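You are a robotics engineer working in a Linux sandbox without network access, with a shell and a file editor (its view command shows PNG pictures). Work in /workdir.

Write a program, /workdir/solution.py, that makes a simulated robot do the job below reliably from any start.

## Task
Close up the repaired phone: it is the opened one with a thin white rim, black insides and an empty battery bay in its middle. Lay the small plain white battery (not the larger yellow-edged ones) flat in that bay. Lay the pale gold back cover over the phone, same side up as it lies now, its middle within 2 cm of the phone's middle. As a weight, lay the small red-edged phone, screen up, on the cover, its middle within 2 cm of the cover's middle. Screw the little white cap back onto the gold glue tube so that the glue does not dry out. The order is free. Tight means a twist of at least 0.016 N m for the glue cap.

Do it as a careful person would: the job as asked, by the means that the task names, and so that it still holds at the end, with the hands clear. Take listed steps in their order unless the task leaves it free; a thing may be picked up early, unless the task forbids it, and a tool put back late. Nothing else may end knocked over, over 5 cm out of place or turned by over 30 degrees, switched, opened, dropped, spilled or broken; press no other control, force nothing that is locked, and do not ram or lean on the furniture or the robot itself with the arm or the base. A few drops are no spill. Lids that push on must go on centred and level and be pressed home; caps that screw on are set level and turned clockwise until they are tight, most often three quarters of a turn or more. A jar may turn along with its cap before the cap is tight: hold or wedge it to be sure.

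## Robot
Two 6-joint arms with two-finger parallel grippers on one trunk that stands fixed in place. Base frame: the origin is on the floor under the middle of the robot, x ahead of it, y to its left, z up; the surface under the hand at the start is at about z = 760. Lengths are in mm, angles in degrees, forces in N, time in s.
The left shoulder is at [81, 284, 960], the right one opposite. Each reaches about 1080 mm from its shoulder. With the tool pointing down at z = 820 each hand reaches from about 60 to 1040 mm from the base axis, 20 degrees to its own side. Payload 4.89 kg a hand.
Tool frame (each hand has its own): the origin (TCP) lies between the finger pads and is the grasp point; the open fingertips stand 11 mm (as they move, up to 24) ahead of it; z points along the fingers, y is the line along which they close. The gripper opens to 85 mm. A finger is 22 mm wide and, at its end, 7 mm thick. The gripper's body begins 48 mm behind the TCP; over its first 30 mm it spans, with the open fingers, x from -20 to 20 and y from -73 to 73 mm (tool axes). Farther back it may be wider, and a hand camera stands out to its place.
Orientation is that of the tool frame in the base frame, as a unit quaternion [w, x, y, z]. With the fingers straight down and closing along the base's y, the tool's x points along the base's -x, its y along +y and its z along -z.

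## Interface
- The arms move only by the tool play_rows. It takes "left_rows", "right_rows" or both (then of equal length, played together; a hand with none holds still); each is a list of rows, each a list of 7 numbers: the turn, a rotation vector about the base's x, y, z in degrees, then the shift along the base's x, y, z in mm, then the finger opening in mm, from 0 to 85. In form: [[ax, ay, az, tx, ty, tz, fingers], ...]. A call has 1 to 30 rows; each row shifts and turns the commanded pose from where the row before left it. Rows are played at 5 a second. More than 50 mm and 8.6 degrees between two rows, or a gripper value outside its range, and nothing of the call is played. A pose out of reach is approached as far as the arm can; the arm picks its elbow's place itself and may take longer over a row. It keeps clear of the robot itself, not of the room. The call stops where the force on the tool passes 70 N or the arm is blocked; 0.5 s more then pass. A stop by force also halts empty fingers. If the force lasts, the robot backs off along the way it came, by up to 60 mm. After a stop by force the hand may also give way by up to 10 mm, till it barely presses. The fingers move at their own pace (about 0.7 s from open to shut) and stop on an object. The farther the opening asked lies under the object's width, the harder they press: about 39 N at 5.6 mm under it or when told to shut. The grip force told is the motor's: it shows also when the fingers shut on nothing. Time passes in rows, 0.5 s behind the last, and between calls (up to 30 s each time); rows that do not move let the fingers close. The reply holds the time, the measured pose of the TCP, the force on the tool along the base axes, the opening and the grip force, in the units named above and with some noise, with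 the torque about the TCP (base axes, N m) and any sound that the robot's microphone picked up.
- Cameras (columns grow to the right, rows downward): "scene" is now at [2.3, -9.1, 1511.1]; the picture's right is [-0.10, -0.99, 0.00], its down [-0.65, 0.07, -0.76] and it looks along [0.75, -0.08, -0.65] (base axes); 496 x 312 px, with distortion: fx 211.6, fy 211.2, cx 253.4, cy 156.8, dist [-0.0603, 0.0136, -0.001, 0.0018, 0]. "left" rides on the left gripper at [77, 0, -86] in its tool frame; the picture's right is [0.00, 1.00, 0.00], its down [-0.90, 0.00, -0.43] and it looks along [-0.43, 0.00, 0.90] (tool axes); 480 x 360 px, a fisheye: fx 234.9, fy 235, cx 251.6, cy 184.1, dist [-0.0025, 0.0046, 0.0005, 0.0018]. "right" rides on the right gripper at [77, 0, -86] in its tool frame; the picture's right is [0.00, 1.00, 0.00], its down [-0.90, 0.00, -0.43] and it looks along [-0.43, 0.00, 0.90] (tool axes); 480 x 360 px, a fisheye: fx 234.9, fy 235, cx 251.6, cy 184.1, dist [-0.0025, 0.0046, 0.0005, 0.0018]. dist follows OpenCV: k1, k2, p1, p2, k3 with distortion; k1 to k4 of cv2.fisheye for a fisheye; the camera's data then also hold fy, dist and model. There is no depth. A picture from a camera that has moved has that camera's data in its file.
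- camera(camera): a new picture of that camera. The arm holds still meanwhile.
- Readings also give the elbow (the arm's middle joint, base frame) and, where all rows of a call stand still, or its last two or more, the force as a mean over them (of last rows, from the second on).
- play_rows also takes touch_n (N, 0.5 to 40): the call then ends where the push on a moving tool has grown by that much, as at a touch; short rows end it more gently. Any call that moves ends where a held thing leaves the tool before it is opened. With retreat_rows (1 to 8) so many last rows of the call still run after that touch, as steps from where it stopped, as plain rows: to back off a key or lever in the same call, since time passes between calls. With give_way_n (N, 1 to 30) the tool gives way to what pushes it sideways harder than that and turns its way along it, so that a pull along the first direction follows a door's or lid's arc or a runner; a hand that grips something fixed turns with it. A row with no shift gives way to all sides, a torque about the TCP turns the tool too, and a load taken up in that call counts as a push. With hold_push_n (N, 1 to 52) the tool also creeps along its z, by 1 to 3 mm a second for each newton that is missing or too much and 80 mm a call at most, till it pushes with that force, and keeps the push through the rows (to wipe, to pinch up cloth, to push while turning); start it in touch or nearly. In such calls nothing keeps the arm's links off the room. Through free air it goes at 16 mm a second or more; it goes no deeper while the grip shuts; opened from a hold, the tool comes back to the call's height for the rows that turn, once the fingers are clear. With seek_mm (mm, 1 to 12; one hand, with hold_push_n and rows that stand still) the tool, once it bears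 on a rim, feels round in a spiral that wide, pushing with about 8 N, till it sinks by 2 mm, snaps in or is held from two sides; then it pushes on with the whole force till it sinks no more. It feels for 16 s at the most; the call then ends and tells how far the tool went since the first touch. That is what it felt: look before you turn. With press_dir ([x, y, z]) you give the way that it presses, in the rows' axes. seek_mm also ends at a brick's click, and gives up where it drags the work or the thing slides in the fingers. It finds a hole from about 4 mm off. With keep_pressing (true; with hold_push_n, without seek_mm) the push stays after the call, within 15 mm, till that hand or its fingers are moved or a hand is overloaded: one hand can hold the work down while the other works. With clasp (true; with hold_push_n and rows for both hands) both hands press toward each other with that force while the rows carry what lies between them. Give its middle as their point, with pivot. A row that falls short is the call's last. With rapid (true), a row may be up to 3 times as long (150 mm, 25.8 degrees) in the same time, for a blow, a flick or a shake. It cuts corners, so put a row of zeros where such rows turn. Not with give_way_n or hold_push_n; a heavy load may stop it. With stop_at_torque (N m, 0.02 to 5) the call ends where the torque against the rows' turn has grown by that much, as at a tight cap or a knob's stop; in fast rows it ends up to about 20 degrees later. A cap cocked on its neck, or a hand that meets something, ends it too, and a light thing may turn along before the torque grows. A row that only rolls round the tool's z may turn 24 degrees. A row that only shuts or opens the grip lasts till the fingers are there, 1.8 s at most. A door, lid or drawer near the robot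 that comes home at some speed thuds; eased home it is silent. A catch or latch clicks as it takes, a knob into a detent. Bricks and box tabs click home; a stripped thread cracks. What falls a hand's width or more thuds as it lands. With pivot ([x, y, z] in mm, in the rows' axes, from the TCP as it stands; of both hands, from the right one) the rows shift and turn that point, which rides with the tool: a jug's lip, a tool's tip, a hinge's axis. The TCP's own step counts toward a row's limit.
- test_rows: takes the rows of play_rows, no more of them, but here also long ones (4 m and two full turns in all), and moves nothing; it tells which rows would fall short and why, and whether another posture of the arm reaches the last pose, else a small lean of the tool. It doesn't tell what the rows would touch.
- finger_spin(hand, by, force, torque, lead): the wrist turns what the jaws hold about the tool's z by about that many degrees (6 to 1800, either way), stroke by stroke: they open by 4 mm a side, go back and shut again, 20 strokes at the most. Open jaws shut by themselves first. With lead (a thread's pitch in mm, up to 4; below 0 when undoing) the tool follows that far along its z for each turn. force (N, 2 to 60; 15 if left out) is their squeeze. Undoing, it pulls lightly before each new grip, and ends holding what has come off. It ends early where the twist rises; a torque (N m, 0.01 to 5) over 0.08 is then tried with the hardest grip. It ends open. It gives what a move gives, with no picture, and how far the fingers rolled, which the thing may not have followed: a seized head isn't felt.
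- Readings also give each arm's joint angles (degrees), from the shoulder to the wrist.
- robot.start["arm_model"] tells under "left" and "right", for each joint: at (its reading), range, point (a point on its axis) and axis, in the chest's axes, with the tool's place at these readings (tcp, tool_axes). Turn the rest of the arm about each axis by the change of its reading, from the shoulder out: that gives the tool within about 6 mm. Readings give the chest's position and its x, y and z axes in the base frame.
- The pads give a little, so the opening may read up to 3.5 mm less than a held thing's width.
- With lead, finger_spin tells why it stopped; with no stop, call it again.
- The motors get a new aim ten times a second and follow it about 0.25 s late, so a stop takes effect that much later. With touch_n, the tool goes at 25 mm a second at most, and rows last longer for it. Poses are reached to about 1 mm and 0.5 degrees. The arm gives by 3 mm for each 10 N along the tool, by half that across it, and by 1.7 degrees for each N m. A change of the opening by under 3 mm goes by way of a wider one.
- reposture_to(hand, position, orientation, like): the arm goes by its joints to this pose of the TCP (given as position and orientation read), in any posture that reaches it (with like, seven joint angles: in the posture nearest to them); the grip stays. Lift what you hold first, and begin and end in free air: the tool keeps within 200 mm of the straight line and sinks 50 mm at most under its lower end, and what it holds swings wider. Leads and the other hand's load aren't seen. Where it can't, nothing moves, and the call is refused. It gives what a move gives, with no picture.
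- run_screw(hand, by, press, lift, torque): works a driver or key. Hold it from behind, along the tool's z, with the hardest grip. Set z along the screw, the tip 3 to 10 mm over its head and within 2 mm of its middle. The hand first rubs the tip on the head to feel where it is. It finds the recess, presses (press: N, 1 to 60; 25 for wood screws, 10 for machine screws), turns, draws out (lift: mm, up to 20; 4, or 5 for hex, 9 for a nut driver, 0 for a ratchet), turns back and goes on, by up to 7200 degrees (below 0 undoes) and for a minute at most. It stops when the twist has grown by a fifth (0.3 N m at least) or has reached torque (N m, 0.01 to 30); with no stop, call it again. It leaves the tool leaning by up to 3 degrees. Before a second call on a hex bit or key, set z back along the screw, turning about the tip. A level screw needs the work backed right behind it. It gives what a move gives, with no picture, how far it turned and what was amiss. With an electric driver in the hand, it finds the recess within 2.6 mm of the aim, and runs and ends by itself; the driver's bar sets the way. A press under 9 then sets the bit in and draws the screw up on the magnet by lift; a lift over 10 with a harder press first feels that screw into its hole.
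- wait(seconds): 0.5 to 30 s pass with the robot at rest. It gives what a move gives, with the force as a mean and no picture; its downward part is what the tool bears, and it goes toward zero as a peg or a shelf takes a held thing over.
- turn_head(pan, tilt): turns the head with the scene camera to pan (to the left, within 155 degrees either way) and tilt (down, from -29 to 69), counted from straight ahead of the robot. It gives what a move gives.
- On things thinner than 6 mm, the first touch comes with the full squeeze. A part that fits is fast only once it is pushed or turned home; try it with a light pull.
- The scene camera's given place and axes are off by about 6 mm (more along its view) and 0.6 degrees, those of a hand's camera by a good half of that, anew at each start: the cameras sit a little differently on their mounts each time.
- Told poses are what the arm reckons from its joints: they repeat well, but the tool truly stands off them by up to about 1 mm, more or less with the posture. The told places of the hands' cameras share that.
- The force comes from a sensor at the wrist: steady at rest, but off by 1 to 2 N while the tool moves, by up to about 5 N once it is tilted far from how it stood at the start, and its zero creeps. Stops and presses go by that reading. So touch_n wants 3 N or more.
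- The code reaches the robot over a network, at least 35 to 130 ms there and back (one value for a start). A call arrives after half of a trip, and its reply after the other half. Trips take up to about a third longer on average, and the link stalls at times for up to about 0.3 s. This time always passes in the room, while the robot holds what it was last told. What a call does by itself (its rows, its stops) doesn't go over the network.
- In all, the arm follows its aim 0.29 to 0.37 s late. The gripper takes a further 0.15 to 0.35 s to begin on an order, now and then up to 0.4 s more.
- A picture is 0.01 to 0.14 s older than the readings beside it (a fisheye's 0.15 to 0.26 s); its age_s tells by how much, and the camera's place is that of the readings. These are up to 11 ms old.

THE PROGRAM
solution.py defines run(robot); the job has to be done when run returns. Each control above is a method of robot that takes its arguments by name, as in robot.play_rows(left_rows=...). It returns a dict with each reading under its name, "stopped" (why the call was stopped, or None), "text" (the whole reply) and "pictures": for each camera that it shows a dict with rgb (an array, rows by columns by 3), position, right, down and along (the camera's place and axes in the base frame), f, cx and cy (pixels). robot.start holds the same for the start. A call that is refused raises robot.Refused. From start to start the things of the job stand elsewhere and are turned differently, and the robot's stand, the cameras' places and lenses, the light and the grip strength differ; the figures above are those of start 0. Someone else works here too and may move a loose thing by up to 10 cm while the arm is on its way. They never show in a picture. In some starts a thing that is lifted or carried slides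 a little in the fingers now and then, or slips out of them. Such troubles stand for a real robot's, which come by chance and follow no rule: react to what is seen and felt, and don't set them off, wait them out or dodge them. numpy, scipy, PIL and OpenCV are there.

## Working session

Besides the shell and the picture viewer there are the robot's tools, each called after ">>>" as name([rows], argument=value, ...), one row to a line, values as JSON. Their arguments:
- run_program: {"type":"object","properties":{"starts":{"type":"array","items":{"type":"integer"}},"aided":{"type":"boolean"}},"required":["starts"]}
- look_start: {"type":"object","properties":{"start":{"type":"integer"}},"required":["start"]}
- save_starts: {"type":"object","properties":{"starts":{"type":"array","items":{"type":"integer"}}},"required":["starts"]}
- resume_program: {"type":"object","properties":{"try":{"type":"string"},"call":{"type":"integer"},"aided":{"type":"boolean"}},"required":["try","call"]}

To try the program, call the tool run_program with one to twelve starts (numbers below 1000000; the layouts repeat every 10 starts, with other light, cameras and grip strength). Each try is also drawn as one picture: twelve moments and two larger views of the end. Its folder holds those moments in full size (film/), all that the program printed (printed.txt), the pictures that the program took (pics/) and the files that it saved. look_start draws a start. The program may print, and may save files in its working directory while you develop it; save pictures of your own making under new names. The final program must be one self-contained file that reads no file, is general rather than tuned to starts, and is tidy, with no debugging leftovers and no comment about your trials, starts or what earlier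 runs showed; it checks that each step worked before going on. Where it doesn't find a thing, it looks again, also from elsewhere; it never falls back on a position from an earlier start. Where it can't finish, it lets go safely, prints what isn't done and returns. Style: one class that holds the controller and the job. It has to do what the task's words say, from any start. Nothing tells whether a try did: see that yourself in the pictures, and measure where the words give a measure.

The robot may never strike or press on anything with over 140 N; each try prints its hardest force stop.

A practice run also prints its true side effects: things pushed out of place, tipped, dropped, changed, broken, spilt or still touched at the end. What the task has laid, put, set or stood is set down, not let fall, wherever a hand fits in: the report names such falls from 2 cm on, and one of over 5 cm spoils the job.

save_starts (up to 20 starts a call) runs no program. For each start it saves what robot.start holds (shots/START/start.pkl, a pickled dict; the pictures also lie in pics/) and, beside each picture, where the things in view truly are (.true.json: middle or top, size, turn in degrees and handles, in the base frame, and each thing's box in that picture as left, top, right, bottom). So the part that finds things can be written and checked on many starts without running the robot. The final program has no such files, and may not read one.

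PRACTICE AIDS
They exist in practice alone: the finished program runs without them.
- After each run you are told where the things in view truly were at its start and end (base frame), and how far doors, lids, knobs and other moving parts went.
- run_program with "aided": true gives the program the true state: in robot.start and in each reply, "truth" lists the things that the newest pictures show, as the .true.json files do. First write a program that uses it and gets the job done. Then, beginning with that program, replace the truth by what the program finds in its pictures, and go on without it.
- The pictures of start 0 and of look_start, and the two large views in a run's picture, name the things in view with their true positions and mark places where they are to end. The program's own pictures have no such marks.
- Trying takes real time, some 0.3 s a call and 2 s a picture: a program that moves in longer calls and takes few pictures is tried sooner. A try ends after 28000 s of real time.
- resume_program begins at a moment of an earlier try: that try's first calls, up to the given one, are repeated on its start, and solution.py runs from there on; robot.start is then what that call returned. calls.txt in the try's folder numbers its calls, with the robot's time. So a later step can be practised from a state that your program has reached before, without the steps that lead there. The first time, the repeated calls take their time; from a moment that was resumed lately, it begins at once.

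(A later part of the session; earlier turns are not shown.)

```bash
cd /workdir && sed -n 1,480p src/p2.py
```

```text
# ------------------------------------------------------------------------------ arms and grasps

SIDES = {'left': 1, 'right': -1}
OTHER = {'left': 'right', 'right': 'left'}

# spare: the reach that is left; swing and roll: the first and last joints' angles; bulges: the
# places where the forearm, wrist and hand stand out the most.
Arm = namedtuple('Arm', 'spare swing roll bulges')


def yaw_of(tool):
    return heading(tool[:3, 1]) - 90.0


def arm_at(hand, tool):
    """How an arm stands at a tool pose."""
    side, shoulder = SIDES[hand], np.array([60.0, 420.0 * SIDES[hand], 960.0])
    wrist = tool[:3, 3] - 242 * tool[:3, 2] - shoulder
    swing = heading(wrist) + side * np.degrees(np.arcsin(134 / max(134, np.hypot(*wrist[:2]))))
    ahead, across = pose(yaw=swing)[:3, :2].T
    link = unit(np.cross(tool[:3, 2], across))
    forearm = wrist - 100 * link
    bulges = np.vstack([shoulder + forearm + 127 * side * across, shoulder + wrist,
                        apply(tool, [(50, 0, -86), (0, 15, -60), (0, -15, -60)])])
    spare = 817 - np.hypot(forearm @ ahead, forearm[2])
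    return Arm(spare, swing, heading(-link @ tool[:3, :3]), bulges)


def spin_between(hand, start, goal):
    """The change of yaw between two tool poses, the way round that the wrist's range allows."""
    before, after = arm_at(hand, start), arm_at(hand, goal)
    rough = after.swing + after.roll - before.swing - before.roll
    return rough + wrap(yaw_of(goal) - yaw_of(start) - rough)


def poses_between(hand, start, goal, step):
    """The tool poses, one row apart, that lead straight from one pose to another."""
    leans = [Rotation.from_matrix((pose(yaw=-yaw_of(tool)) @ tool)[:3, :3]) for tool in (start, goal)]
    spin, bend = spin_between(hand, start, goal), (leans[1] * leans[0].inv()).as_rotvec(degrees=True)
    shift = goal[:3, 3] - start[:3, 3]
    count = int(max(np.linalg.norm(shift) / step, (abs(spin) + np.linalg.norm(bend)) / 8)) + 1
    lean = nudge(np.r_[0, 0, 0, leans[0].as_rotvec(degrees=True)])
    return [pose(start[:3, 3] + share * shift, yaw_of(start) + share * spin)
            @ nudge(np.r_[0, 0, 0, share * bend]) @ lean for share in np.linspace(0, 1, count + 1)]


def row_between(start, goal):
    turn = Rotation.from_matrix(goal[:3, :3] @ start[:3, :3].T).as_rotvec(degrees=True)
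    return np.r_[turn, goal[:3, 3] - start[:3, 3]]


def raised(frame, height):
    return shifted(frame, UP * max(0.0, height - frame[2, 3]))


def corners(thing, frame):
    return apply(frame, [np.multiply(thing.size, (x, y, z))
                         for x in (-0.5, 0.5) for y in (-0.5, 0.5) for z in (0, 1)])


def filling(thing, frame, margin):
    """A grid of points through a thing that keeps a margin from its sides."""
    shares = np.linspace(-0.5, 0.5, 9)
    size = np.subtract(thing.size, (2 * margin, 2 * margin, 0))
    return apply(frame, np.array(list(product(shares, shares, (0, 1)))) * size)


def top_at(thing, frame, points):
    """The height of a thing's top over or under some points; 0 where they are over 2 mm beside it."""
    back = np.linalg.inv(frame)
    start, down = apply(back, points), 1e-9 - back[:3, 2]
    bounds = np.add(thing.size, (4, 4, 0)) * np.array([[(-0.5, -0.5, 0)], [(0.5, 0.5, 1)]])
    near, far = np.sort((bounds - start) / down, axis=0)
    depth = near.max(axis=1)
    middle, half, deep = thing.hollow
    inside = (np.abs(start[:, :2] + depth[:, None] * down[:2] - middle) < np.subtract(half, 2)).all(axis=1)
    return np.where(depth < far.min(axis=1), points[:, 2] - depth - deep * inside, 0.0)


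def steadied(frame):
    """A pose, made level if its tilt is too slight for the cameras to tell."""
    return levelled(frame) if tilt(frame) < 5 else frame


def finger_sweep(tool, grasp):
    """Points that the fingers' ends pass over while they shut."""
    return apply(tool, [(x, side * y, fingertip(grasp.width)) for x in (-11, 0, 11) for side in (-1, 1)
                        for y in np.linspace(grasp.width / 2, grasp.opening / 2 + 8, 6)])


# tool: the hand's pose in the thing's frame; width: the thing's there; opening and shut: what the
# fingers are told before and after; tips: how high they end over the surface; play: how much higher
# they would still hold; cost: less is better.
Grasp = namedtuple('Grasp', 'tool width opening shut tips play cost')


def pinches(yaws, places, leans, width, gaps, shut, tips, play, cost=0.0):
    """Grasps from above, at places along a thing. The first place, lean and gap are the best."""
    found = []
    for yaw, place, lean, gap in product(yaws, places, leans, gaps):
        along = place * (-1 if yaw == 180 else 1) - 7 * np.sign(lean)  # a leaning finger grips with a corner
        end = downward((along, 0, tips + 11 * abs(np.sin(np.radians(lean)))), pitch=lean)
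        found.append(Grasp(pose(yaw=yaw) @ end @ pose(-UP * fingertip(width)), width, width + gap, shut, tips,
                           play, cost + abs(place - places[0]) / 2 + abs(lean) + (gaps[0] - gap) / 2))
    return found


def grasps(thing, frame):
    """The ways to take hold of a thing that rests at a pose."""
    leans = (0, 15, -15, 25, -25)
    if thing is BATTERY:
        return (pinches((0, 180), (0, -9, 9, -18, 18), leans, 58, (16, 8), 50, 0.3, 2.5)
                + pinches((90, -90), (0, -9, 9, -18, 18), leans, 64, (16, 8), 56, 0.3, 2.5, cost=6))
    if thing is COVER:
        return pinches((0, 180), (0, -12, 12, -24, 24, -40, 40), leans, 73, (12, 7), 65, 0.8, 3.5)
    if thing is RED_PHONE:  # its power key is on one side, 20 mm ahead of the middle
        return pinches((0, 180), (-4, -12, -20, -28), leans, 62, (16, 8), 54, 2.0, 6.5)
    from_rest = np.linalg.inv(lie_of(thing, frame)[0])
    if thing is TUBE:
        found = pinches((180,), (10,), (0,), 22, (24, 14), 17, 0.5, 8.0)
    elif tilt(frame) < 45:
        found = pinches(range(0, 360, 30), (0,), (0,), 10, (26, 14), 6, 7.0, 8.0)
    else:  # a lying cap is taken aslant, so that it can be stood up with the hand aslant the other way
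        found = [grasp for yaws, lean, cost in (((0,), 55, 0), ((0, 180), 0, 60))
                 for grasp in pinches(yaws, (2.5 if lean else -3,), (lean,), 10, (26, 14), 6, 0.5, 4.0, cost)]
    return [grasp._replace(tool=from_rest @ grasp.tool) for grasp in found]


# -------------------------------------------------------------------------------------- the job

class Trouble(Exception):
    """A step did not work. The job goes on from what the cameras show afterwards."""


class Slip(Trouble):
    """Something has slipped out of the fingers."""


Hold = namedtuple('Hold', 'thing inside grasp')  # inside: the thing's pose in the tool frame

THINGS = {thing.name: thing for thing in (OPENED_PHONE, BATTERY, COVER, RED_PHONE, TUBE, CAP)}
SEATS = {BATTERY.name: (OPENED_PHONE, pose((*OPENED_PHONE.hollow[0], 4))),  # on what and where it belongs
         COVER.name: (OPENED_PHONE, pose((0, 0, 7.5))),
         RED_PHONE.name: (COVER, pose((0, 0, 1)))}
FINGERTIPS = Thing('fingertips', (22, 56, 0), [], None)
NECK = pose((30, 0, 9), pitch=90)  # the closed cap in the tube's frame
MIDDLE = {'left': (620, 220), 'right': (620, -80)}  # of each hand's part of the table
BETWEEN = (590, 0)  # where both hands get at a thing from any side
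SWEEP = {'left': ((560, 140), (860, 140), (880, 350), (560, 350)),
         'right': ((560, -220), (800, -220), (780, -40), (560, -40))}
MOUNT = (20, 20, 20, 2, 2, 2)  # how far a camera may be shifted and turned on its mount
MAT = 12.0  # the work mat's thickness
HOVER = 72.0  # the height of an empty hand's way over the table
SURE, LIKELY = 0.6, 0.45  # scores at which a thing counts as found at once, and for want of better


class Job:
    """Finds the things with the hand cameras, stacks the phone's parts and caps the glue tube."""

    def __init__(self, robot):
        self.robot = robot
        self.readings = dict(robot.start)
        self.grip = {hand: 85.0 for hand in SIDES}
        self.mount = {hand: np.eye(4) for hand in SIDES}
        self.held, self.parked = {}, set()
        self.table = 760.0
        self.curtain = self.table_edge = self.mat_edge = None
        self.margin = 72.0  # what the arms' bulges keep from the curtain
        self.closeups, self.aim = [], None  # pictures from close by since the last move, and of which spot
        self.places = {}  # where each thing that is not held was last, by name; later ones may lie on top
        self.known = set()  # names of the things that were seen from close by
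        self.fallen = []  # parts of the phone that have slipped and have not been seen since
        self.missed = {}  # tool poses at which a thing could not be grasped, by name
        self.pushed = set()  # the sides from which the battery was pushed toward its bay
        self.tube_home = None
        self.battery_in = self.cap_tight = False

    # ----- moving

    def tool(self, hand):
        w, x, y, z = self.readings[hand + '_orientation']
        out = pose(self.readings[hand + '_position'])
        out[:3, :3] = Rotation.from_quat((x, y, z, w)).as_matrix()
        return out

    def held_pose(self, hand):
        return self.tool(hand) @ self.held[hand].inside

    def clearance(self, hand, tool):
        """How much more room than it needs an arm has to the curtain."""
        if self.curtain is None:
            return np.inf
        return -apply(np.linalg.inv(self.curtain), arm_at(hand, tool).bulges)[:, 0].max() - self.margin

    def reaches(self, hand, *tools):
        arms = [arm_at(hand, tool) for tool in tools]
        return (all(6 < arm.spare < 580 and abs(arm.roll) < 170 for arm in arms)
                and all(arm.bulges[:2, 2].min() > self.table + 80 for arm in arms)
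                and all(self.clearance(hand, tool) > 0 for tool in tools))

    def drawn_in(self, hand, tool):
        """A tool pose, drawn toward the middle of the hand's part of the table till the arm has room."""
        way = np.r_[MIDDLE[hand] - tool[:2, 3], 0.0]
        tools = [shifted(tool, share * way) for share in np.linspace(0, 1, 16)]
        return next((tool for tool in tools if self.reaches(hand, tool)), tools[-1])

    def call(self, control, **arguments):
        """Use one of the robot's controls and see that nothing was lost. Gives why it stopped."""
        try:
            self.readings.update(control(**arguments))
        except self.robot.Refused as refusal:
            raise Trouble(f'a move was refused: {refusal}') from None
        stopped = self.readings['stopped'] or ''
        if 'left the tool' in stopped:
            self.readings.update(self.robot.wait(seconds=1.5))
        lost = [hand for hand in self.held if self.readings[hand + '_gripper_force'] < 1.5]
        for hand in lost:
            frame, thing = self.held_pose(hand), self.held.pop(hand).thing
            self.places[thing.name] = pose((*frame[:2, 3], self.table), heading(frame[:3, 0]))
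            if thing.name in SEATS:
                self.fallen.append(thing)
        if lost:
            raise Slip(f'the {thing.name} slipped out of the fingers')
        if 'left the tool' in stopped:
            raise Slip('something slid in the fingers')
        return stopped

    def play(self, hand, steps, **options):
        rows = [[*map(float, step), float(self.grip[hand])] for step in steps]
        self.parked.discard(hand)
        self.closeups = []
        for i in range(0, len(rows), 30):
            stopped = self.call(self.robot.play_rows, **{hand + '_rows': rows[i:i + 30]}, **options)
            if stopped:
                return stopped
        return ''

    def move(self, hand, *goals, step=40.0, within=3.0):
        """Go through free air by way of these tool poses, and come to rest at the last."""
        def miss(goal):
            error = relative(goal, self.tool(hand))
            turn = np.degrees(Rotation.from_matrix(error[:3, :3]).magnitude())
            return max(np.linalg.norm(error[:3, 3]), turn)

        for rest in (1, 2, 3):
            if max(map(miss, goals)) < within:
                return
            way = [self.tool(hand), *goals]
            way[1:] = [tool for a, b in zip(way, way[1:]) for tool in poses_between(hand, a, b, step)[1:]]
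            stopped = self.play(hand, [*map(row_between, way, way[1:])] + [np.zeros(6)] * rest)
            if 'blocked' in stopped and self.clearance(hand, self.tool(hand)) < 20:
                self.margin += 15
            if stopped:
                raise Trouble(f'the {hand} hand was stopped: {stopped}')
            goals = goals[-1:]
        if miss(goals[0]) > 3.0:
            raise Trouble(f'the {hand} hand cannot get to its pose')

    def cross(self, hand, goal, height):
        """Go up to a height, across, and down to the goal, with a bend where the curtain is near."""
        ends = raised(self.tool(hand), height), raised(goal, height)
        lack = -min(self.clearance(hand, tool) for tool in poses_between(hand, *ends, 40))
        bend = [shifted(tool, -1.5 * lack * self.curtain[:3, 0]) for tool in ends] if lack > 2 else []
        self.move(hand, ends[0], *bend, ends[1], goal)

    def travel(self, hand, goal, height=None):
        """Go to a pose at a safe height, with the other hand out of the way."""
        if OTHER[hand] not in self.held:
            self.park(OTHER[hand])
        self.cross(hand, goal, self.table + HOVER if height is None else height)

    def park(self, hand):
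        if hand not in self.parked:
            self.move(hand, raised(self.tool(hand), self.table + HOVER))
            self.grip[hand] = 85.0
            self.cross(hand, self.drawn_in(hand, downward((520, 400 * SIDES[hand], self.table + 260))), 0)
            self.parked.add(hand)

    def fingers(self, hand, opening):
        self.grip[hand] = opening
        self.play(hand, [np.zeros(6)] * 3)

    def lower(self, hand, depth, normal=UP):
        """Go slowly down till the hand touches something. Tells whether it did."""
        count = int(abs(depth) / 1.2) + 1
        return bool(self.play(hand, [(0, 0, 0, *-normal * depth / count)] * count, touch_n=3))

    # ----- what lies where

    def others(self, thing, above=True, below=True):
        """The things that may lie above or below this one, with their poses."""
        names = list(self.places)
        index = names.index(thing.name) if thing.name in names else len(names)
        return [(THINGS[name], self.places[name]) for name in names[:index] * below + names[index + 1:] * above]

    def covers(self, thing):
        return self.others(thing, below=False)

    def ground(self, points, things):
        """The height of the table, the mat or the highest of some (thing, pose) at each of the points."""
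        on_mat = apply(np.linalg.inv(self.mat_edge), points)[:, 0] > 0
        return np.max([self.table + MAT * on_mat] + [top_at(*placed, points) for placed in things], axis=0)

    def support(self, thing, frame):
        """The height at which a thing would lie flat at about this pose."""
        return self.ground(filling(thing, frame, 5), self.others(thing, above=False)).max()

    def lies_on(self, thing, base):
        """Whether one thing lay at least partly on another when they were seen last."""
        return any(upper is thing and top_at(base, self.places[base.name], filling(thing, frame, 2)).any()
                   for upper, frame in self.covers(base))

    def free_spots(self, thing, near):
        """Poses for a thing at a spot of the cloth where it has room, turned every way."""
        taken = np.vstack([filling(*placed, 0) for placed in self.others(thing)] + [np.zeros(3)])[:, :2]
        need = np.hypot(*thing.size[:2]) / 2 + 55
        best = max(product(self.table_edge[0, 3] + np.arange(110, 291, 30), range(-220, 201, 35)),
                   key=lambda spot: min(need, np.linalg.norm(taken - spot, axis=1).min())
                   - 0.05 * np.linalg.norm(np.subtract(spot, near[:2])))
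        return [pose((*best, self.table), yaw) for yaw in range(0, 360, 45)]

    # ----- seeing

    def view(self, hand):
        picture = self.robot.camera(camera=hand)['pictures'][hand]
        view = make_view(picture, self.tool(hand), self.readings[hand + '_opening'])
        return view._replace(eye=view.eye @ self.mount[hand])

    def view_from(self, hand, tool):
        self.travel(hand, self.drawn_in(hand, tool))
        return self.view(hand)

    def view_of(self, hand, spot, distance, yaw, pitch):
        """A picture with a spot in its middle; at a pitch of 25 the camera looks straight down."""
        turn = downward((0, 0, 0), yaw, pitch)
        return self.view_from(hand, shifted(turn, spot - apply(turn, CAMERA_AT + distance * CAMERA_ALONG)))

    def calibrate(self, hand):
        """Find how a hand's camera truly sits, and the table's height. Gives the pictures that it took."""
        views, spot = [], np.array([*MIDDLE[hand], self.table])
        self.mount[hand] = np.eye(4)
        for turn in (0, 40):
            views += [self.view_of(hand, spot, distance, yaw + turn, pitch) for distance, yaw, pitch in
                      ((260, 80, 0), (260, 0, 0), (260, 0, 25), (260, -80, 0), (200, -40, -10))]
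            mount, level, agreed = calibrate(views, spot, self.table, MOUNT + (10,))
            if agreed >= 60:
                self.mount[hand], self.table = mount, level
                return [view._replace(eye=view.eye @ mount) for view in views]
        raise Trouble(f'the {hand} camera could not be calibrated')

    def find_borders(self):
        """Find the work mat, the curtain on the left and the table's near edge: the red cloth ends there.

        Gives the pictures that it took.
        """
        spot, borders, views = np.array([*MIDDLE['left'], self.table]), [None] * 3, []
        for x, height, yaw in ((-120, 300, 0), (-160, 380, 20), (-60, 380, -20), (-120, 240, 0)):
            views.append(self.view_from('left', downward(spot + (x, 20, height), yaw)))
            borders = [cloth_border(views[-1], spot, 90 * i) if border is None else border
                       for i, border in enumerate(borders)]
            if all(border is not None for border in borders):
                self.mat_edge, self.curtain, self.table_edge = borders
                return views
        raise Trouble("the cloth's borders were not found")

    def feel_table(self, hand):
        """The table's height as the fingertips feel it at a free spot."""
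        spot = self.free_spots(FINGERTIPS, MIDDLE[hand])[0][:3, 3]
        self.grip[hand] = 40.0
        self.travel(hand, downward(spot + UP * (fingertip(40) + 24)))
        if not self.lower(hand, 34):
            raise Trouble('the table was not felt')
        return self.tool(hand)[2, 3] - fingertip(40)

    def sweep(self, hand, yaw=0.0):
        """Pictures of this hand's part of the table."""
        return [self.view_from(hand, downward((x, y, self.table + 170), yaw)) for x, y in SWEEP[hand]]

    def levels(self, thing):
        """The heights at which a thing may rest, the likeliest first."""
        if thing is OPENED_PHONE:
            return self.table + MAT, self.table
        return self.table, self.table + MAT + 5

    def candidates(self, thing, views, lies, levels):
        """Likely poses of a thing in pictures from high up, the best first."""
        ranked, best = [], []
        for lie in lies:
            found = []
            for view, level in product(views, levels):
                centre = on_level(view, view.lens[1] - (0, 40), self.table)
                found += [(score, guess, view) for score, guess in search(view, thing, lie, level, centre, 200, 2)
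                          if in_sight(view, corners(thing, guess)).all()]
            for score, guess, view in sorted(found, key=SCORE, reverse=True)[:16]:
                frame, met = fit([view], thing, guess, FLAT)
                colours = [zone_score(v, thing, frame) for v in views if in_sight(v, corners(thing, frame)).all()]
                ranked.append((score * met * np.mean(colours or 0.0), frame))
        for score, frame in sorted(ranked, key=SCORE, reverse=True):
            if score > 0.2 and all(apart(frame, other) > 30 for other in best):
                best.append(frame)
        return best[:3]

    def look_closely(self, spot, turn):
        """Two pictures of a spot from close by, with the hand turned by about `turn` from now."""
        if self.closeups and not turn and np.linalg.norm(spot - self.aim) < 25:
            return self.closeups
        options, views = [], []
        for hand, yaw, pitch in product(SIDES, range(0, 360, 20), (0, -25)):
            tools = [downward(spot, yaw, pitch) @ pose((x, y, -HOVER)) for x, y in ((-45, 30), (-20, -30))]
            if self.reaches(hand, *tools):
                crosses = SIDES[hand] * (spot[1] + 115) < 0
                spin = abs(spin_between(hand, self.tool(hand), tools[0]))
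                options.append((abs(spin - turn) + 400 * crosses + 10 * abs(pitch), hand, tools))
        if options:
            _, hand, tools = min(options, key=SCORE)
            self.travel(hand, tools[0])
            self.grip[hand] = 85.0
            for tool in tools:
                self.move(hand, tool)
                views.append(self.view(hand))
        self.closeups, self.aim = views, spot
        return views

    def inspect(self, thing, guess):
        """Look for a thing from close by, if need be from two sides. Gives a score and its pose.

        A thing that was seen before is the likelier the nearer it is to where it was. What shows
        away from the middle of the pictures only tells where to look next.
        """
        best = 0.0, guess
        for turn in (0, 100, 0):
            views = self.look_closely(np.r_[guess[:2, 3], max(self.table, corners(thing, guess)[:, 2].min())], turn)
            if not views:
                break
            score, frame = recognise(views, thing, guess, self.levels(thing),
                                     lambda frame: self.support(thing, frame), self.covers(thing))
            if thing.name in self.known:
                score += np.interp(apart(frame, self.places[thing.name]), (4, 8, 130, 200), (0.15, 0, 0, -0.1))
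            best = max(best, (score * (apart(frame, guess) < 30), frame), key=SCORE)
            if best[0] > SURE:
                break
            guess = frame if score > 0.3 else guess
        return best

    def guesses(self, thing):
        """Places to look at for a thing: where it was, then round about there, then all over the table."""
        if thing.name in self.places:
            last = self.places[thing.name]
            yield last
            hand, spot = 'left' if last[1, 3] > -115 else 'right', np.r_[last[:2, 3], self.table]
            views = [self.view_of(hand, spot, 260, yaw, 10) for yaw in (-45, 45)]
            yield from self.candidates(thing, views, thing.lies, self.levels(thing))
        for yaw in (40, -40):
            views = [view for hand in SIDES for view in self.sweep(hand, yaw)]
            yield from self.candidates(thing, views, thing.lies, self.levels(thing))

    def find(self, thing):
        score, frame = 0.0, None
        for guess in self.guesses(thing):
            score, frame = max((score, frame), self.inspect(thing, guess), key=SCORE)
            if score > SURE:
                break
        if score < LIKELY:
            raise Trouble(f'the {thing.name} was not found')
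        self.places[thing.name] = frame
        self.known.add(thing.name)
        return frame

    def survey(self):
        """Calibrate the cameras by sight and touch, and see roughly where the things are."""
        views, levels = {}, []
        for hand in SIDES:
            views[hand] = self.calibrate(hand)
            if hand == 'left':
                views[hand] += self.find_borders()
            views[hand] += self.sweep(hand)
        for thing in THINGS.values():
            found = self.candidates(thing, views['left'] + views['right'], thing.lies[:1], self.levels(thing)[:1])
```

```bash
cd /workdir && sed -n 481,960p src/p2.py
```

```text
            if found:
                self.places[thing.name] = found[0]
        for hand in reversed(SIDES):
            level = self.feel_table(hand)
            if abs(level - self.table) < 3.5:
                self.mount[hand] = self.mount[hand] @ calibrate(views[hand], MIDDLE[hand], level, MOUNT + (0,))[0]
                levels.append(level)
        self.table = float(np.mean(levels or self.table))
        return True

    # ----- taking and laying things

    def least_rise(self, thing, take, grasp):
        """How far above a planned grasp the hand has to be for the shutting fingers to clear everything."""
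        points = finger_sweep(take, grasp)
        return float(np.max(self.ground(points, self.others(thing)) - points[:, 2])) + 0.3

    def grasp_cost(self, thing, frame, grasp):
        """A grasp is the worse where the fingers lack depth, stand at unlike heights or missed before."""
        take = frame @ grasp.tool
        rise = max(0.0, self.least_rise(thing, take, grasp))
        misses = sum(np.exp(-apart(take, tool) / 15) * abs(take[:3, 1] @ tool[:3, 1])
                     for tool in self.missed.get(thing.name, ()))
        return grasp.cost + 50 * rise / grasp.play + 100 * abs(take[2, 1]) + 40 * misses

    def plan(self, thing, frame, goals, hands=tuple(SIDES)):
        """The best hand, grasp and goal to bring a thing from its pose to one of the goals, or None."""
        best, least, frame = None, np.inf, steadied(frame)
        costed = [(self.grasp_cost(thing, frame, grasp), grasp) for grasp in grasps(thing, frame)]
        for (cost, grasp), hand, goal in product(sorted(costed, key=SCORE), hands, goals):
            if cost >= least:
                break
            take, lay = frame @ grasp.tool, goal @ grasp.tool
            if self.reaches(hand, take, lay, *(raised(tool, self.table + HOVER) for tool in (take, lay))):
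                cost += (abs(spin_between(hand, take, lay)) + abs(arm_at(hand, take).roll)) / 50
                cost += apart(take, self.tool(hand)) / 100 + max(0.0, 8 - self.clearance(hand, take))
                if cost < least:
                    best, least = (hand, grasp, goal), cost
        return best

    def feel_down(self, hand, thing, frame, grasp):
        """Bring the open fingers down beside a thing, feeling for what it rests on.

        Gives the tool pose at which to shut them, and how much higher than planned that is.
        """
        take, normal = frame @ grasp.tool, (frame @ np.linalg.inv(lie_of(thing, frame)[0]))[:3, 2]
        dip = grasp.tips - take[:3, 2] @ normal * (fingertip(grasp.width) - fingertip(grasp.opening))
        least = self.least_rise(thing, take, grasp)
        above = shifted(take, normal * (max(least, np.ptp(corners(thing, frame) @ normal)) + 7))
        self.travel(hand, raised(above, self.table + HOVER))
        self.grip[hand] = grasp.opening
        self.move(hand, above, step=20, within=0.7)
        touched = self.lower(hand, (self.tool(hand) - take)[:3, 3] @ normal + dip + 3.5, normal)
        felt = (self.tool(hand) - take)[:3, 3] @ normal + dip
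        rise = max(felt, -1.5) if touched and felt > least - 2.5 else max(least, -2.0 * (normal[2] < 0.99))
        return shifted(take, normal * rise), rise

    def pick(self, hand, thing, frame, grasp):
        """Take hold of a thing, after a last look at whether it still lies between the fingers."""
        take, rise = self.feel_down(hand, thing, steadied(frame), grasp)
        self.move(hand, take, within=0.5)
        seen, met = fit_about([self.view(hand)], thing, frame, (4, 4, 0.5, 0.5, 0.5, 3), 7, self.covers(thing))
        self.missed.setdefault(thing.name, []).append(take)
        if met < 0.4 or apart(seen, frame) > 4:
            raise Trouble(f'the {thing.name} is not where it was')
        if rise > grasp.play:
            raise Trouble(f'the fingers cannot get down beside the {thing.name}')
        self.move(hand, shifted(take, (*(seen - frame)[:2, 3], 0)), within=0.7)
        self.fingers(hand, grasp.shut)
        if abs(self.readings[hand + '_opening'] - grasp.width) > (grasp.width - grasp.shut) / 2:
            self.fingers(hand, grasp.opening)
            raise Trouble(f'the fingers missed the {thing.name}')
        inside = relative(self.tool(hand), steadied(seen))
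        inside[1, 3] = np.linalg.inv(grasp.tool)[1, 3]  # shutting centres it between the fingers
        self.held[hand] = Hold(thing, inside, grasp)
        del self.places[thing.name], self.missed[thing.name]

    def carry(self, hand, goal):
        """Bring a held thing to a pose, keeping it just over the other things."""
        thing, inside, _ = self.held[hand]
        tool = goal @ np.linalg.inv(inside)
        tops = [corners(*placed)[:, 2].max() for placed in self.others(thing)]
        hang = max(end[2, 3] - corners(thing, end @ inside)[:, 2].min() for end in (self.tool(hand), tool))
        self.travel(hand, tool, max(tops + [self.table + 21]) + 12 + hang)

    def check_hold(self, hand):
        """Measure how a held thing sits in the fingers. Gives the picture."""
        hold, view = self.held[hand], self.view(hand)
        if hold.thing is not CAP:
            lengthwise = abs(hold.inside[1, 1]) > 0.5
            slack = (4, 1, 3, 1, 4, 1) if lengthwise else (1, 4, 3, 4, 1, 1)
            frame, met = fit_about([view], hold.thing, self.held_pose(hand), slack, 7)
            if met < 0.4:
                raise Trouble(f'the {hold.thing.name} does not sit well in the fingers')
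            self.held[hand] = hold._replace(inside=relative(view.tool, frame))
        return view

    def release(self, hand, depth):
        """Lower a held thing till it touches, let go of it and lift the hand off."""
        self.lower(hand, depth)
        frame, (thing, _, grasp) = self.held_pose(hand), self.held.pop(hand)
        self.places[thing.name] = frame
        self.fingers(hand, min(85, grasp.width + 10))
        self.move(hand, shifted(self.tool(hand), UP * 25), step=10)

    def set_down(self, hand, goal):
        """Set a held thing down at a goal that it is just above."""
        tool = goal @ np.linalg.inv(self.held[hand].inside)
        self.move(hand, raised(tool, self.tool(hand)[2, 3]), shifted(tool, UP * 9), step=15, within=0.5)
        self.release(hand, 35)

    def bring(self, thing, goals, base=None):
        """Take a thing and lay it at one of the goals, or else where it can be taken anew from any side."""
        frame = self.places[thing.name]
        plan = self.plan(thing, frame, goals)
        if plan is None:
            rest = lie_of(thing, frame)[0]
            plan, base = self.plan(thing, frame, [spot @ rest for spot in self.free_spots(thing, BETWEEN)]), None
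        if plan is None:
            raise Trouble(f'the {thing.name} is out of reach')
        hand, grasp, goal = plan
        self.pick(hand, thing, frame, grasp)
        self.lay(hand, goal, base)

    def lay(self, hand, goal, base=None):
        """Carry a held thing to its goal and set it down; `base` is the thing that it is to lie on."""
        thing = self.held[hand].thing
        aside = 55 if thing is COVER and base is not None else 0  # from right above it hides the phone
        self.carry(hand, shifted(goal, (0, aside, 14)))
        view = self.check_hold(hand)
        if base is not None:
            before, covers = self.places[base.name], self.covers(base) + [(thing, self.held_pose(hand))]
            now, met = fit([view], base, before, (2, 2, 0.3, 0.3, 0.3, 1), covers, reach=3.0)
            if met < 0.35:
                raise Trouble(f'the {base.name} is not where it was')
            self.places[base.name] = now
            goal = levelled(now) @ relative(levelled(before), goal)
        self.set_down(hand, goal)

    def let_go(self):
        """Lay down whatever is held and lift the hands clear."""
        if apart(self.tool('left'), self.tool('right')) < 170:
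            self.withdraw(min(SIDES, key=lambda hand: self.tool(hand)[2, 2]))
        for hand in sorted(self.held, key=lambda hand: self.held[hand].thing is TUBE):
            thing, inside, _ = self.held[hand]
            if thing is TUBE:
                self.lay_tube(hand)
                continue
            tools = [spot @ lie_of(thing, self.held_pose(hand))[0] @ np.linalg.inv(inside)
                     for spot in self.free_spots(thing, self.tool(hand)[:3, 3])]
            tool = min(tools, key=lambda tool: abs(spin_between(hand, self.tool(hand), tool))
                       + 360 * (not self.reaches(hand, tool)))
            self.carry(hand, shifted(tool @ inside, UP * 14))
            self.set_down(hand, tool @ inside)
        for hand in SIDES:
            self.move(hand, raised(self.tool(hand), self.table + HOVER))

    # ----- the phone

    def seat(self, thing):
        base, frame = SEATS[thing.name]
        return levelled(self.places[base.name]) @ frame

    def seated(self, thing):
        """Whether the cover or the red phone was well in its place when it was seen last."""
        error = relative(self.seat(thing), self.places[thing.name])
        askew = abs(wrap(2 * heading(error[:3, 0]))) / 2
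        return np.linalg.norm(error[:2, 3]) < 10 and abs(error[2, 3]) < 7 and askew < 10 and tilt(error) < 7

    def stack_up(self, thing):
        goals = [self.seat(thing) @ pose(yaw=yaw) for yaw in ((0,) if thing is BATTERY else (0, 180))]
        self.bring(thing, goals, SEATS[thing.name][0])

    def set_aside(self, thing):
        self.bring(thing, self.free_spots(thing, self.places[thing.name][:3, 3]))

    def push_battery(self, side, wall, overhang, across):
        """With one finger just over the phone, push the battery off the rim on one side of its bay.

        Tells whether a hand could get there.
        """
        outward = self.seat(BATTERY) @ pose(yaw=side)
        height = OPENED_PHONE.hollow[2] + 1.5 + fingertip(85)
        ways = [[outward @ downward((x - 85 / 2, across, height), yaw) for x in (wall + overhang + 5, wall - 1.5)]
                for yaw in (90, -90)]
        options = [(abs(spin_between(hand, self.tool(hand), way[0])) + 400 * (hand == 'right'), hand, way)
                   for hand, way in product(SIDES, ways)
                   if self.reaches(hand, *way, raised(way[0], self.table + HOVER))]
        if not options:
            return False
        self.pushed.add(side)
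        _, hand, (start, end) = min(options, key=SCORE)
        self.travel(hand, raised(start, self.table + HOVER))
        self.grip[hand] = 85.0
        self.move(hand, shifted(start, UP * 12), step=20, within=0.7)
        rise = self.tool(hand)[2, 3] - start[2, 3] + 1.2 if self.lower(hand, 15) else 0.0
        if rise > 2.5:
            raise Trouble('the finger cannot get down beside the battery')
        self.move(hand, shifted(start, UP * rise), within=0.5)
        self.move(hand, shifted(end, UP * rise), step=2.0, within=0.7)
        self.move(hand, shifted(end, UP * 25), step=10)
        return True

    def fit_battery(self):
        """Check that the battery lies flat in its bay, or work toward that. Tells whether it did."""
        self.find(OPENED_PHONE)
        error = relative(self.seat(BATTERY), self.find(BATTERY))
        askew, sides = abs(heading(error[:3, 0])), []
        for side, wall in zip((0, 90, 180, 270), OPENED_PHONE.hollow[1] * 2):
            points = corners(BATTERY, pose(yaw=-side) @ error)
            reach, across = points[points[:, 0].argmax(), :2]
            across = np.interp(askew, (2, 5), (points[:, 1].mean(), 0.55 * across))
            sides.append((reach - wall - (1.3 if side in self.pushed else -0.3), side, wall, reach - wall, across))
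        near = np.abs(error[:2, 3]).max() < 26 and askew < 25 and tilt(error) < 9
        if near and max(sides)[0] < 0:
            return True
        if not (near and self.push_battery(*max(sides)[1:])):
            self.pushed.clear()
            self.stack_up(BATTERY)
        return False

    def close_phone(self):
        """Check the stack and mend its lowest fault. Tells whether there was none."""
        while self.fallen:
            self.find(self.fallen.pop())
        if self.lies_on(RED_PHONE, COVER) or self.lies_on(RED_PHONE, OPENED_PHONE):
            self.find(RED_PHONE)
            score, frame = self.inspect(COVER, self.places[COVER.name]) if self.battery_in else (0, None)
            if score > LIKELY:
                self.places[COVER.name] = frame
            if score <= LIKELY or not self.seated(COVER):
                self.set_aside(RED_PHONE)
            elif self.seated(RED_PHONE):
                return True
            else:
                self.stack_up(RED_PHONE)
        elif self.lies_on(COVER, OPENED_PHONE):
            self.find(COVER)
            if not self.battery_in:
                self.set_aside(COVER)
            elif self.seated(COVER):
                self.find(RED_PHONE)
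                self.stack_up(RED_PHONE)
            else:
                self.stack_up(COVER)
        else:
            self.battery_in = False
            self.battery_in = self.fit_battery()
            if self.battery_in:
                self.find(COVER)
                self.stack_up(COVER)
        return False

    # ----- the glue

    def stand_tube(self, hand):
        """Hold the tube upright, well inside the table, with the hand pointing back toward the robot."""
        at, yaw = np.array([self.table_edge[0, 3] + 175, 50 * SIDES[hand], self.table + 100]), 50 * SIDES[hand]
        self.carry(hand, downward(at - UP * 55, yaw) @ self.held[hand].inside)
        self.check_hold(hand)
        tool = downward(at, yaw, 90)
        axis = (tool @ self.held[hand].inside)[:3, 0]
        tool[:3, :3] = Rotation.from_rotvec(np.cross(axis, UP)).as_matrix() @ tool[:3, :3]
        self.move(hand, tool)
        self.check_hold(hand)

    def lay_tube(self, hand):
        """Lay the held tube back where it came from."""
        tool = self.tool(hand)
        if tool[2, 2] > -0.8:
            self.move(hand, downward((*tool[:2, 3], self.table + 55), yaw_of(tool)))
        goal = self.tube_home @ lie_of(TUBE, self.held_pose(hand))[0]
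        self.carry(hand, shifted(goal, UP * 14))
        self.set_down(hand, goal)

    def withdraw(self, hand):
        """Lift a hand off the upright tube and take it aside."""
        if hand not in self.held:
            self.fingers(hand, 30)
        self.move(hand, raised(self.tool(hand), self.table + 195), step=15)
        self.move(hand, downward((540, 280 * SIDES[hand], self.tool(hand)[2, 3]), 90))

    def find_neck(self, hand, holder, yaw):
        """Where the rim of the closed cap belongs on the upright tube, seen from above."""
        guess, views = pose((self.held_pose(holder) @ NECK)[:3, 3]), []
        above = downward(guess[:3, 3] + UP * 58, yaw)
        self.move(hand, downward((*self.tool(hand)[:2, 3], above[2, 3]), yaw))
        for x in (-70, -40):
            self.move(hand, above @ pose((x, 0, 0)))
            views.append(self.view(hand))
        tip = NOZZLE if hand in self.held else CAP_ON_TUBE
        neck, met = fit_about(views, tip, guess, (4, 4, 1, 0.3, 0.3, 0.3), 4)
        if met < 0.4:
            raise Trouble(f'the {tip.name} was not found on the upright tube')
        return pose(neck[:3, 3])

    def seat_cap(self, hand, closed):
        """Lower the held cap over the nozzle. If it stands on the needle, try a little to the side."""
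        for offset in ((0, 0), (2, 0), (-2, 0), (0, 2), (0, -2), (4, 0), (-4, 0)):
            self.move(hand, shifted(closed @ pose((*offset, 0)), UP * 26), step=15, within=0.4)
            if self.lower(hand, 32) and self.tool(hand)[2, 3] < closed[2, 3] + 9:
                return
            self.move(hand, raised(self.tool(hand), closed[2, 3] + 26), step=10)
        raise Trouble('the cap does not go onto the neck')

    def grip_cap(self, hand, closed):
        """Take hold of the cap that sits on the upright tube."""
        self.grip[hand] = 30.0
        self.move(hand, shifted(closed, UP * 26), step=15, within=0.4)
        if self.lower(hand, 24):
            raise Trouble('the fingers cannot get down beside the glue cap')
        self.fingers(hand, 6)
        if self.readings[hand + '_opening'] < 8:
            raise Trouble('the fingers missed the glue cap')

    def tighten(self, hand, holder):
        """Start the cap on its thread, then turn it till it stands still against the twist twice in a row.

        The tube is held much harder than the cap, so that it cannot turn along.
        """
        self.fingers(holder, 12)
        self.play(hand, [(0, 0, -8, 0, 0, 0)] * 23, hold_push_n=2.5)
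        self.held.pop(hand, None)
        self.places.pop(CAP.name, None)
        stands = 0
        for _ in range(8):
            stopped = self.call(self.robot.finger_spin, hand=hand, by=540, force=10, torque=0.03, lead=1)
            stands = stands + 1 if 'twist' in stopped and abs(self.readings['fingers rolled']) < 15 else 0
            if stands == 2:
                self.cap_tight = True
                return
        raise Trouble('the cap does not get tight')

    def turn_tube(self, hand, holder):
        """Turn the upright tube by its cap, so that its label is on top when it lies again."""
        self.fingers(hand, 20)
        self.move(hand, self.tool(hand) @ pose(yaw=arm_at(hand, self.tool(hand)).roll - 90), within=0.5)
        self.fingers(hand, 6)
        grasp = grasps(TUBE, pose())[0]
        turn = heading(self.held_pose(holder)[:3, 2]) - heading(-self.tool(holder)[:3, 2])
        self.held = {hand: Hold(TUBE, relative(self.tool(hand), self.held_pose(holder)), grasp)}
        self.fingers(holder, grasp.opening)
        self.move(hand, self.tool(hand) @ pose(yaw=turn), within=1.0)
        self.move(holder, self.held_pose(hand) @ grasp.tool @ pose((0, 0, 1.5)), step=5, within=0.7)
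        self.fingers(holder, grasp.shut)
        self.held = {holder: Hold(TUBE, relative(self.tool(holder), self.held_pose(hand)), grasp)}

    def screw_on(self, hand, holder, on_back):
        """With the tube upright in one hand, close it with the other."""
        yaw = yaw_of(self.tool(holder)) + 130
        neck = self.find_neck(hand, holder, yaw)
        if hand in self.held:
            closed = downward((0, 0, 0), yaw)
            self.seat_cap(hand, shifted(closed, (neck - closed @ self.held[hand].inside)[:3, 3]))
        else:
            self.grip_cap(hand, neck @ pose(yaw=yaw) @ grasps(CAP, neck)[0].tool)
        if not self.cap_tight:
            self.tighten(hand, holder)
        if on_back:
            self.turn_tube(hand, holder)
        self.withdraw(hand)

    def tip_over(self, tube):
        """Tip a tube that rests on its side over, by a push against the raised corner of its crimp."""
        corner = apply(tube, (-42, 13 * np.sign(tube[2, 1]), 1))
        way = unit(tube[:3, 2] * (1, 1, 0)) * (-1 if tilt(tube) < 90 else 1)
        starts = [downward(corner - 22 * way + UP * (fingertip(0) - 6), yaw) for yaw in (0, 90, -90)]
        hand, start = max(product(SIDES, starts), key=lambda option: self.reaches(*option))
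        self.travel(hand, raised(start, self.table + HOVER))
        self.fingers(hand, 0)
        self.move(hand, start, step=20)
        self.move(hand, shifted(start, 28 * way), step=4)
        self.move(hand, raised(self.tool(hand), self.table + HOVER), step=20)

    def is_capped(self, tube):
        """Whether the cap is seen on the neck of the lying tube."""
        views = self.look_closely(np.r_[tube[:2, 3], self.table], 0)
        cap, met = fit(views, CAP, tube @ NECK, (2, 2, 1, 3, 3, 3), reach=3.0)
        return met * np.mean([zone_score(view, CAP_ON_TUBE, cap) for view in views]) > 0.3

    def return_tube(self):
        """Check that the tube lies where it was taken from, or bring it there. Tells whether it did."""
        tube, home = self.find(TUBE), self.tube_home
        if home is None or (apart(tube, home) < 20 and angle_between(tube[:3, 0], home[:3, 0]) < 18):
            return True
        self.bring(TUBE, [home @ lie_of(TUBE, tube)[0]])
        return False

    def close_glue(self):
        """Check that the tube is closed and lies as it did, or work toward that. Tells whether it did."""
        tube = self.find(TUBE)
        if abs(tube[2, 1]) > 0.55:
            self.tip_over(tube)
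            return False
        on_back, capped = tilt(tube) > 90, self.is_capped(tube)
        self.cap_tight &= capped
        if self.cap_tight and not on_back:
            return self.return_tube()
        home = self.tube_home
        if home is None:
            home = pose((*tube[:2, 3], self.table), heading(tube[:3, 0]))
        goals = [home @ lie_of(TUBE, tube)[0]]
        plan = self.plan(TUBE, tube, goals, ['left']) or self.plan(TUBE, tube, goals, ['right'])
        if plan is None:
            self.tube_home = home
            self.bring(TUBE, goals)
            return False
        holder, hand = plan[0], OTHER[plan[0]]
        if not capped and not self.take_cap(hand):
            return False
        self.pick(holder, TUBE, tube, plan[1])
        self.tube_home = home
        self.stand_tube(holder)
        self.screw_on(hand, holder, on_back)
        self.lay_tube(holder)
        return False

    def take_cap(self, hand):
        """Take the cap and hold it ready, or first stand it where this hand can. Tells whether it is held."""
        cap, x = self.find(CAP), self.table_edge[0, 3] + 200
        ready = [pose((x, 260 * SIDES[hand], self.table + 33), yaw) for yaw in range(0, 360, 30)]
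        plan = self.plan(CAP, cap, ready, [hand]) if tilt(cap) < 45 else None
        if plan is None:
            self.bring(CAP, self.free_spots(CAP, BETWEEN if tilt(cap) < 45 else cap[:3, 3]))
            return False
        self.pick(hand, CAP, cap, plan[1])
        self.carry(hand, plan[2])
        return True

    # ----- all of it

    def rest(self):
        for hand in SIDES:
            self.park(hand)
        return True

    def recover(self):
        """Get the hands empty and clear. If nothing else works, set things down where the hands are."""
        for attempt in range(6):
            try:
                for hand in list(self.held) if attempt >= 3 else ():
                    self.release(hand, 200)
                return self.let_go()
            except Trouble as trouble:
                print(f'While letting go, {trouble}.')

    def achieve(self, step):
        """Repeat a step, each time with empty hands, till it tells that its aim is met."""
        troubles = Counter()
        for _ in range(60):
            try:
                if self.held:
                    self.let_go()
                if step():
                    return True
            except (Trouble, ValueError) as trouble:  # the latter from a fit that has nothing to go by
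                print(f'{str(trouble).capitalize()}.')
                self.recover()
                troubles[str(trouble)] += not isinstance(trouble, Slip)
                if troubles[str(trouble)] == 5:
                    break
        return False

    def run(self):
        stacked = capped = False
        if self.achieve(self.survey):
            stacked = self.achieve(self.close_phone)
            capped = self.achieve(self.close_glue)
            if not capped:
                self.achieve(self.return_tube)
            stacked = self.achieve(self.close_phone)
        self.achieve(self.rest)
        undone = ['closing and weighting the phone'] * (not stacked) + ['capping the glue tube'] * (not capped)
        print(f'Not done: {"; ".join(undone)}.' if undone else 'All done.')


def run(robot):
    Job(robot).run()
```

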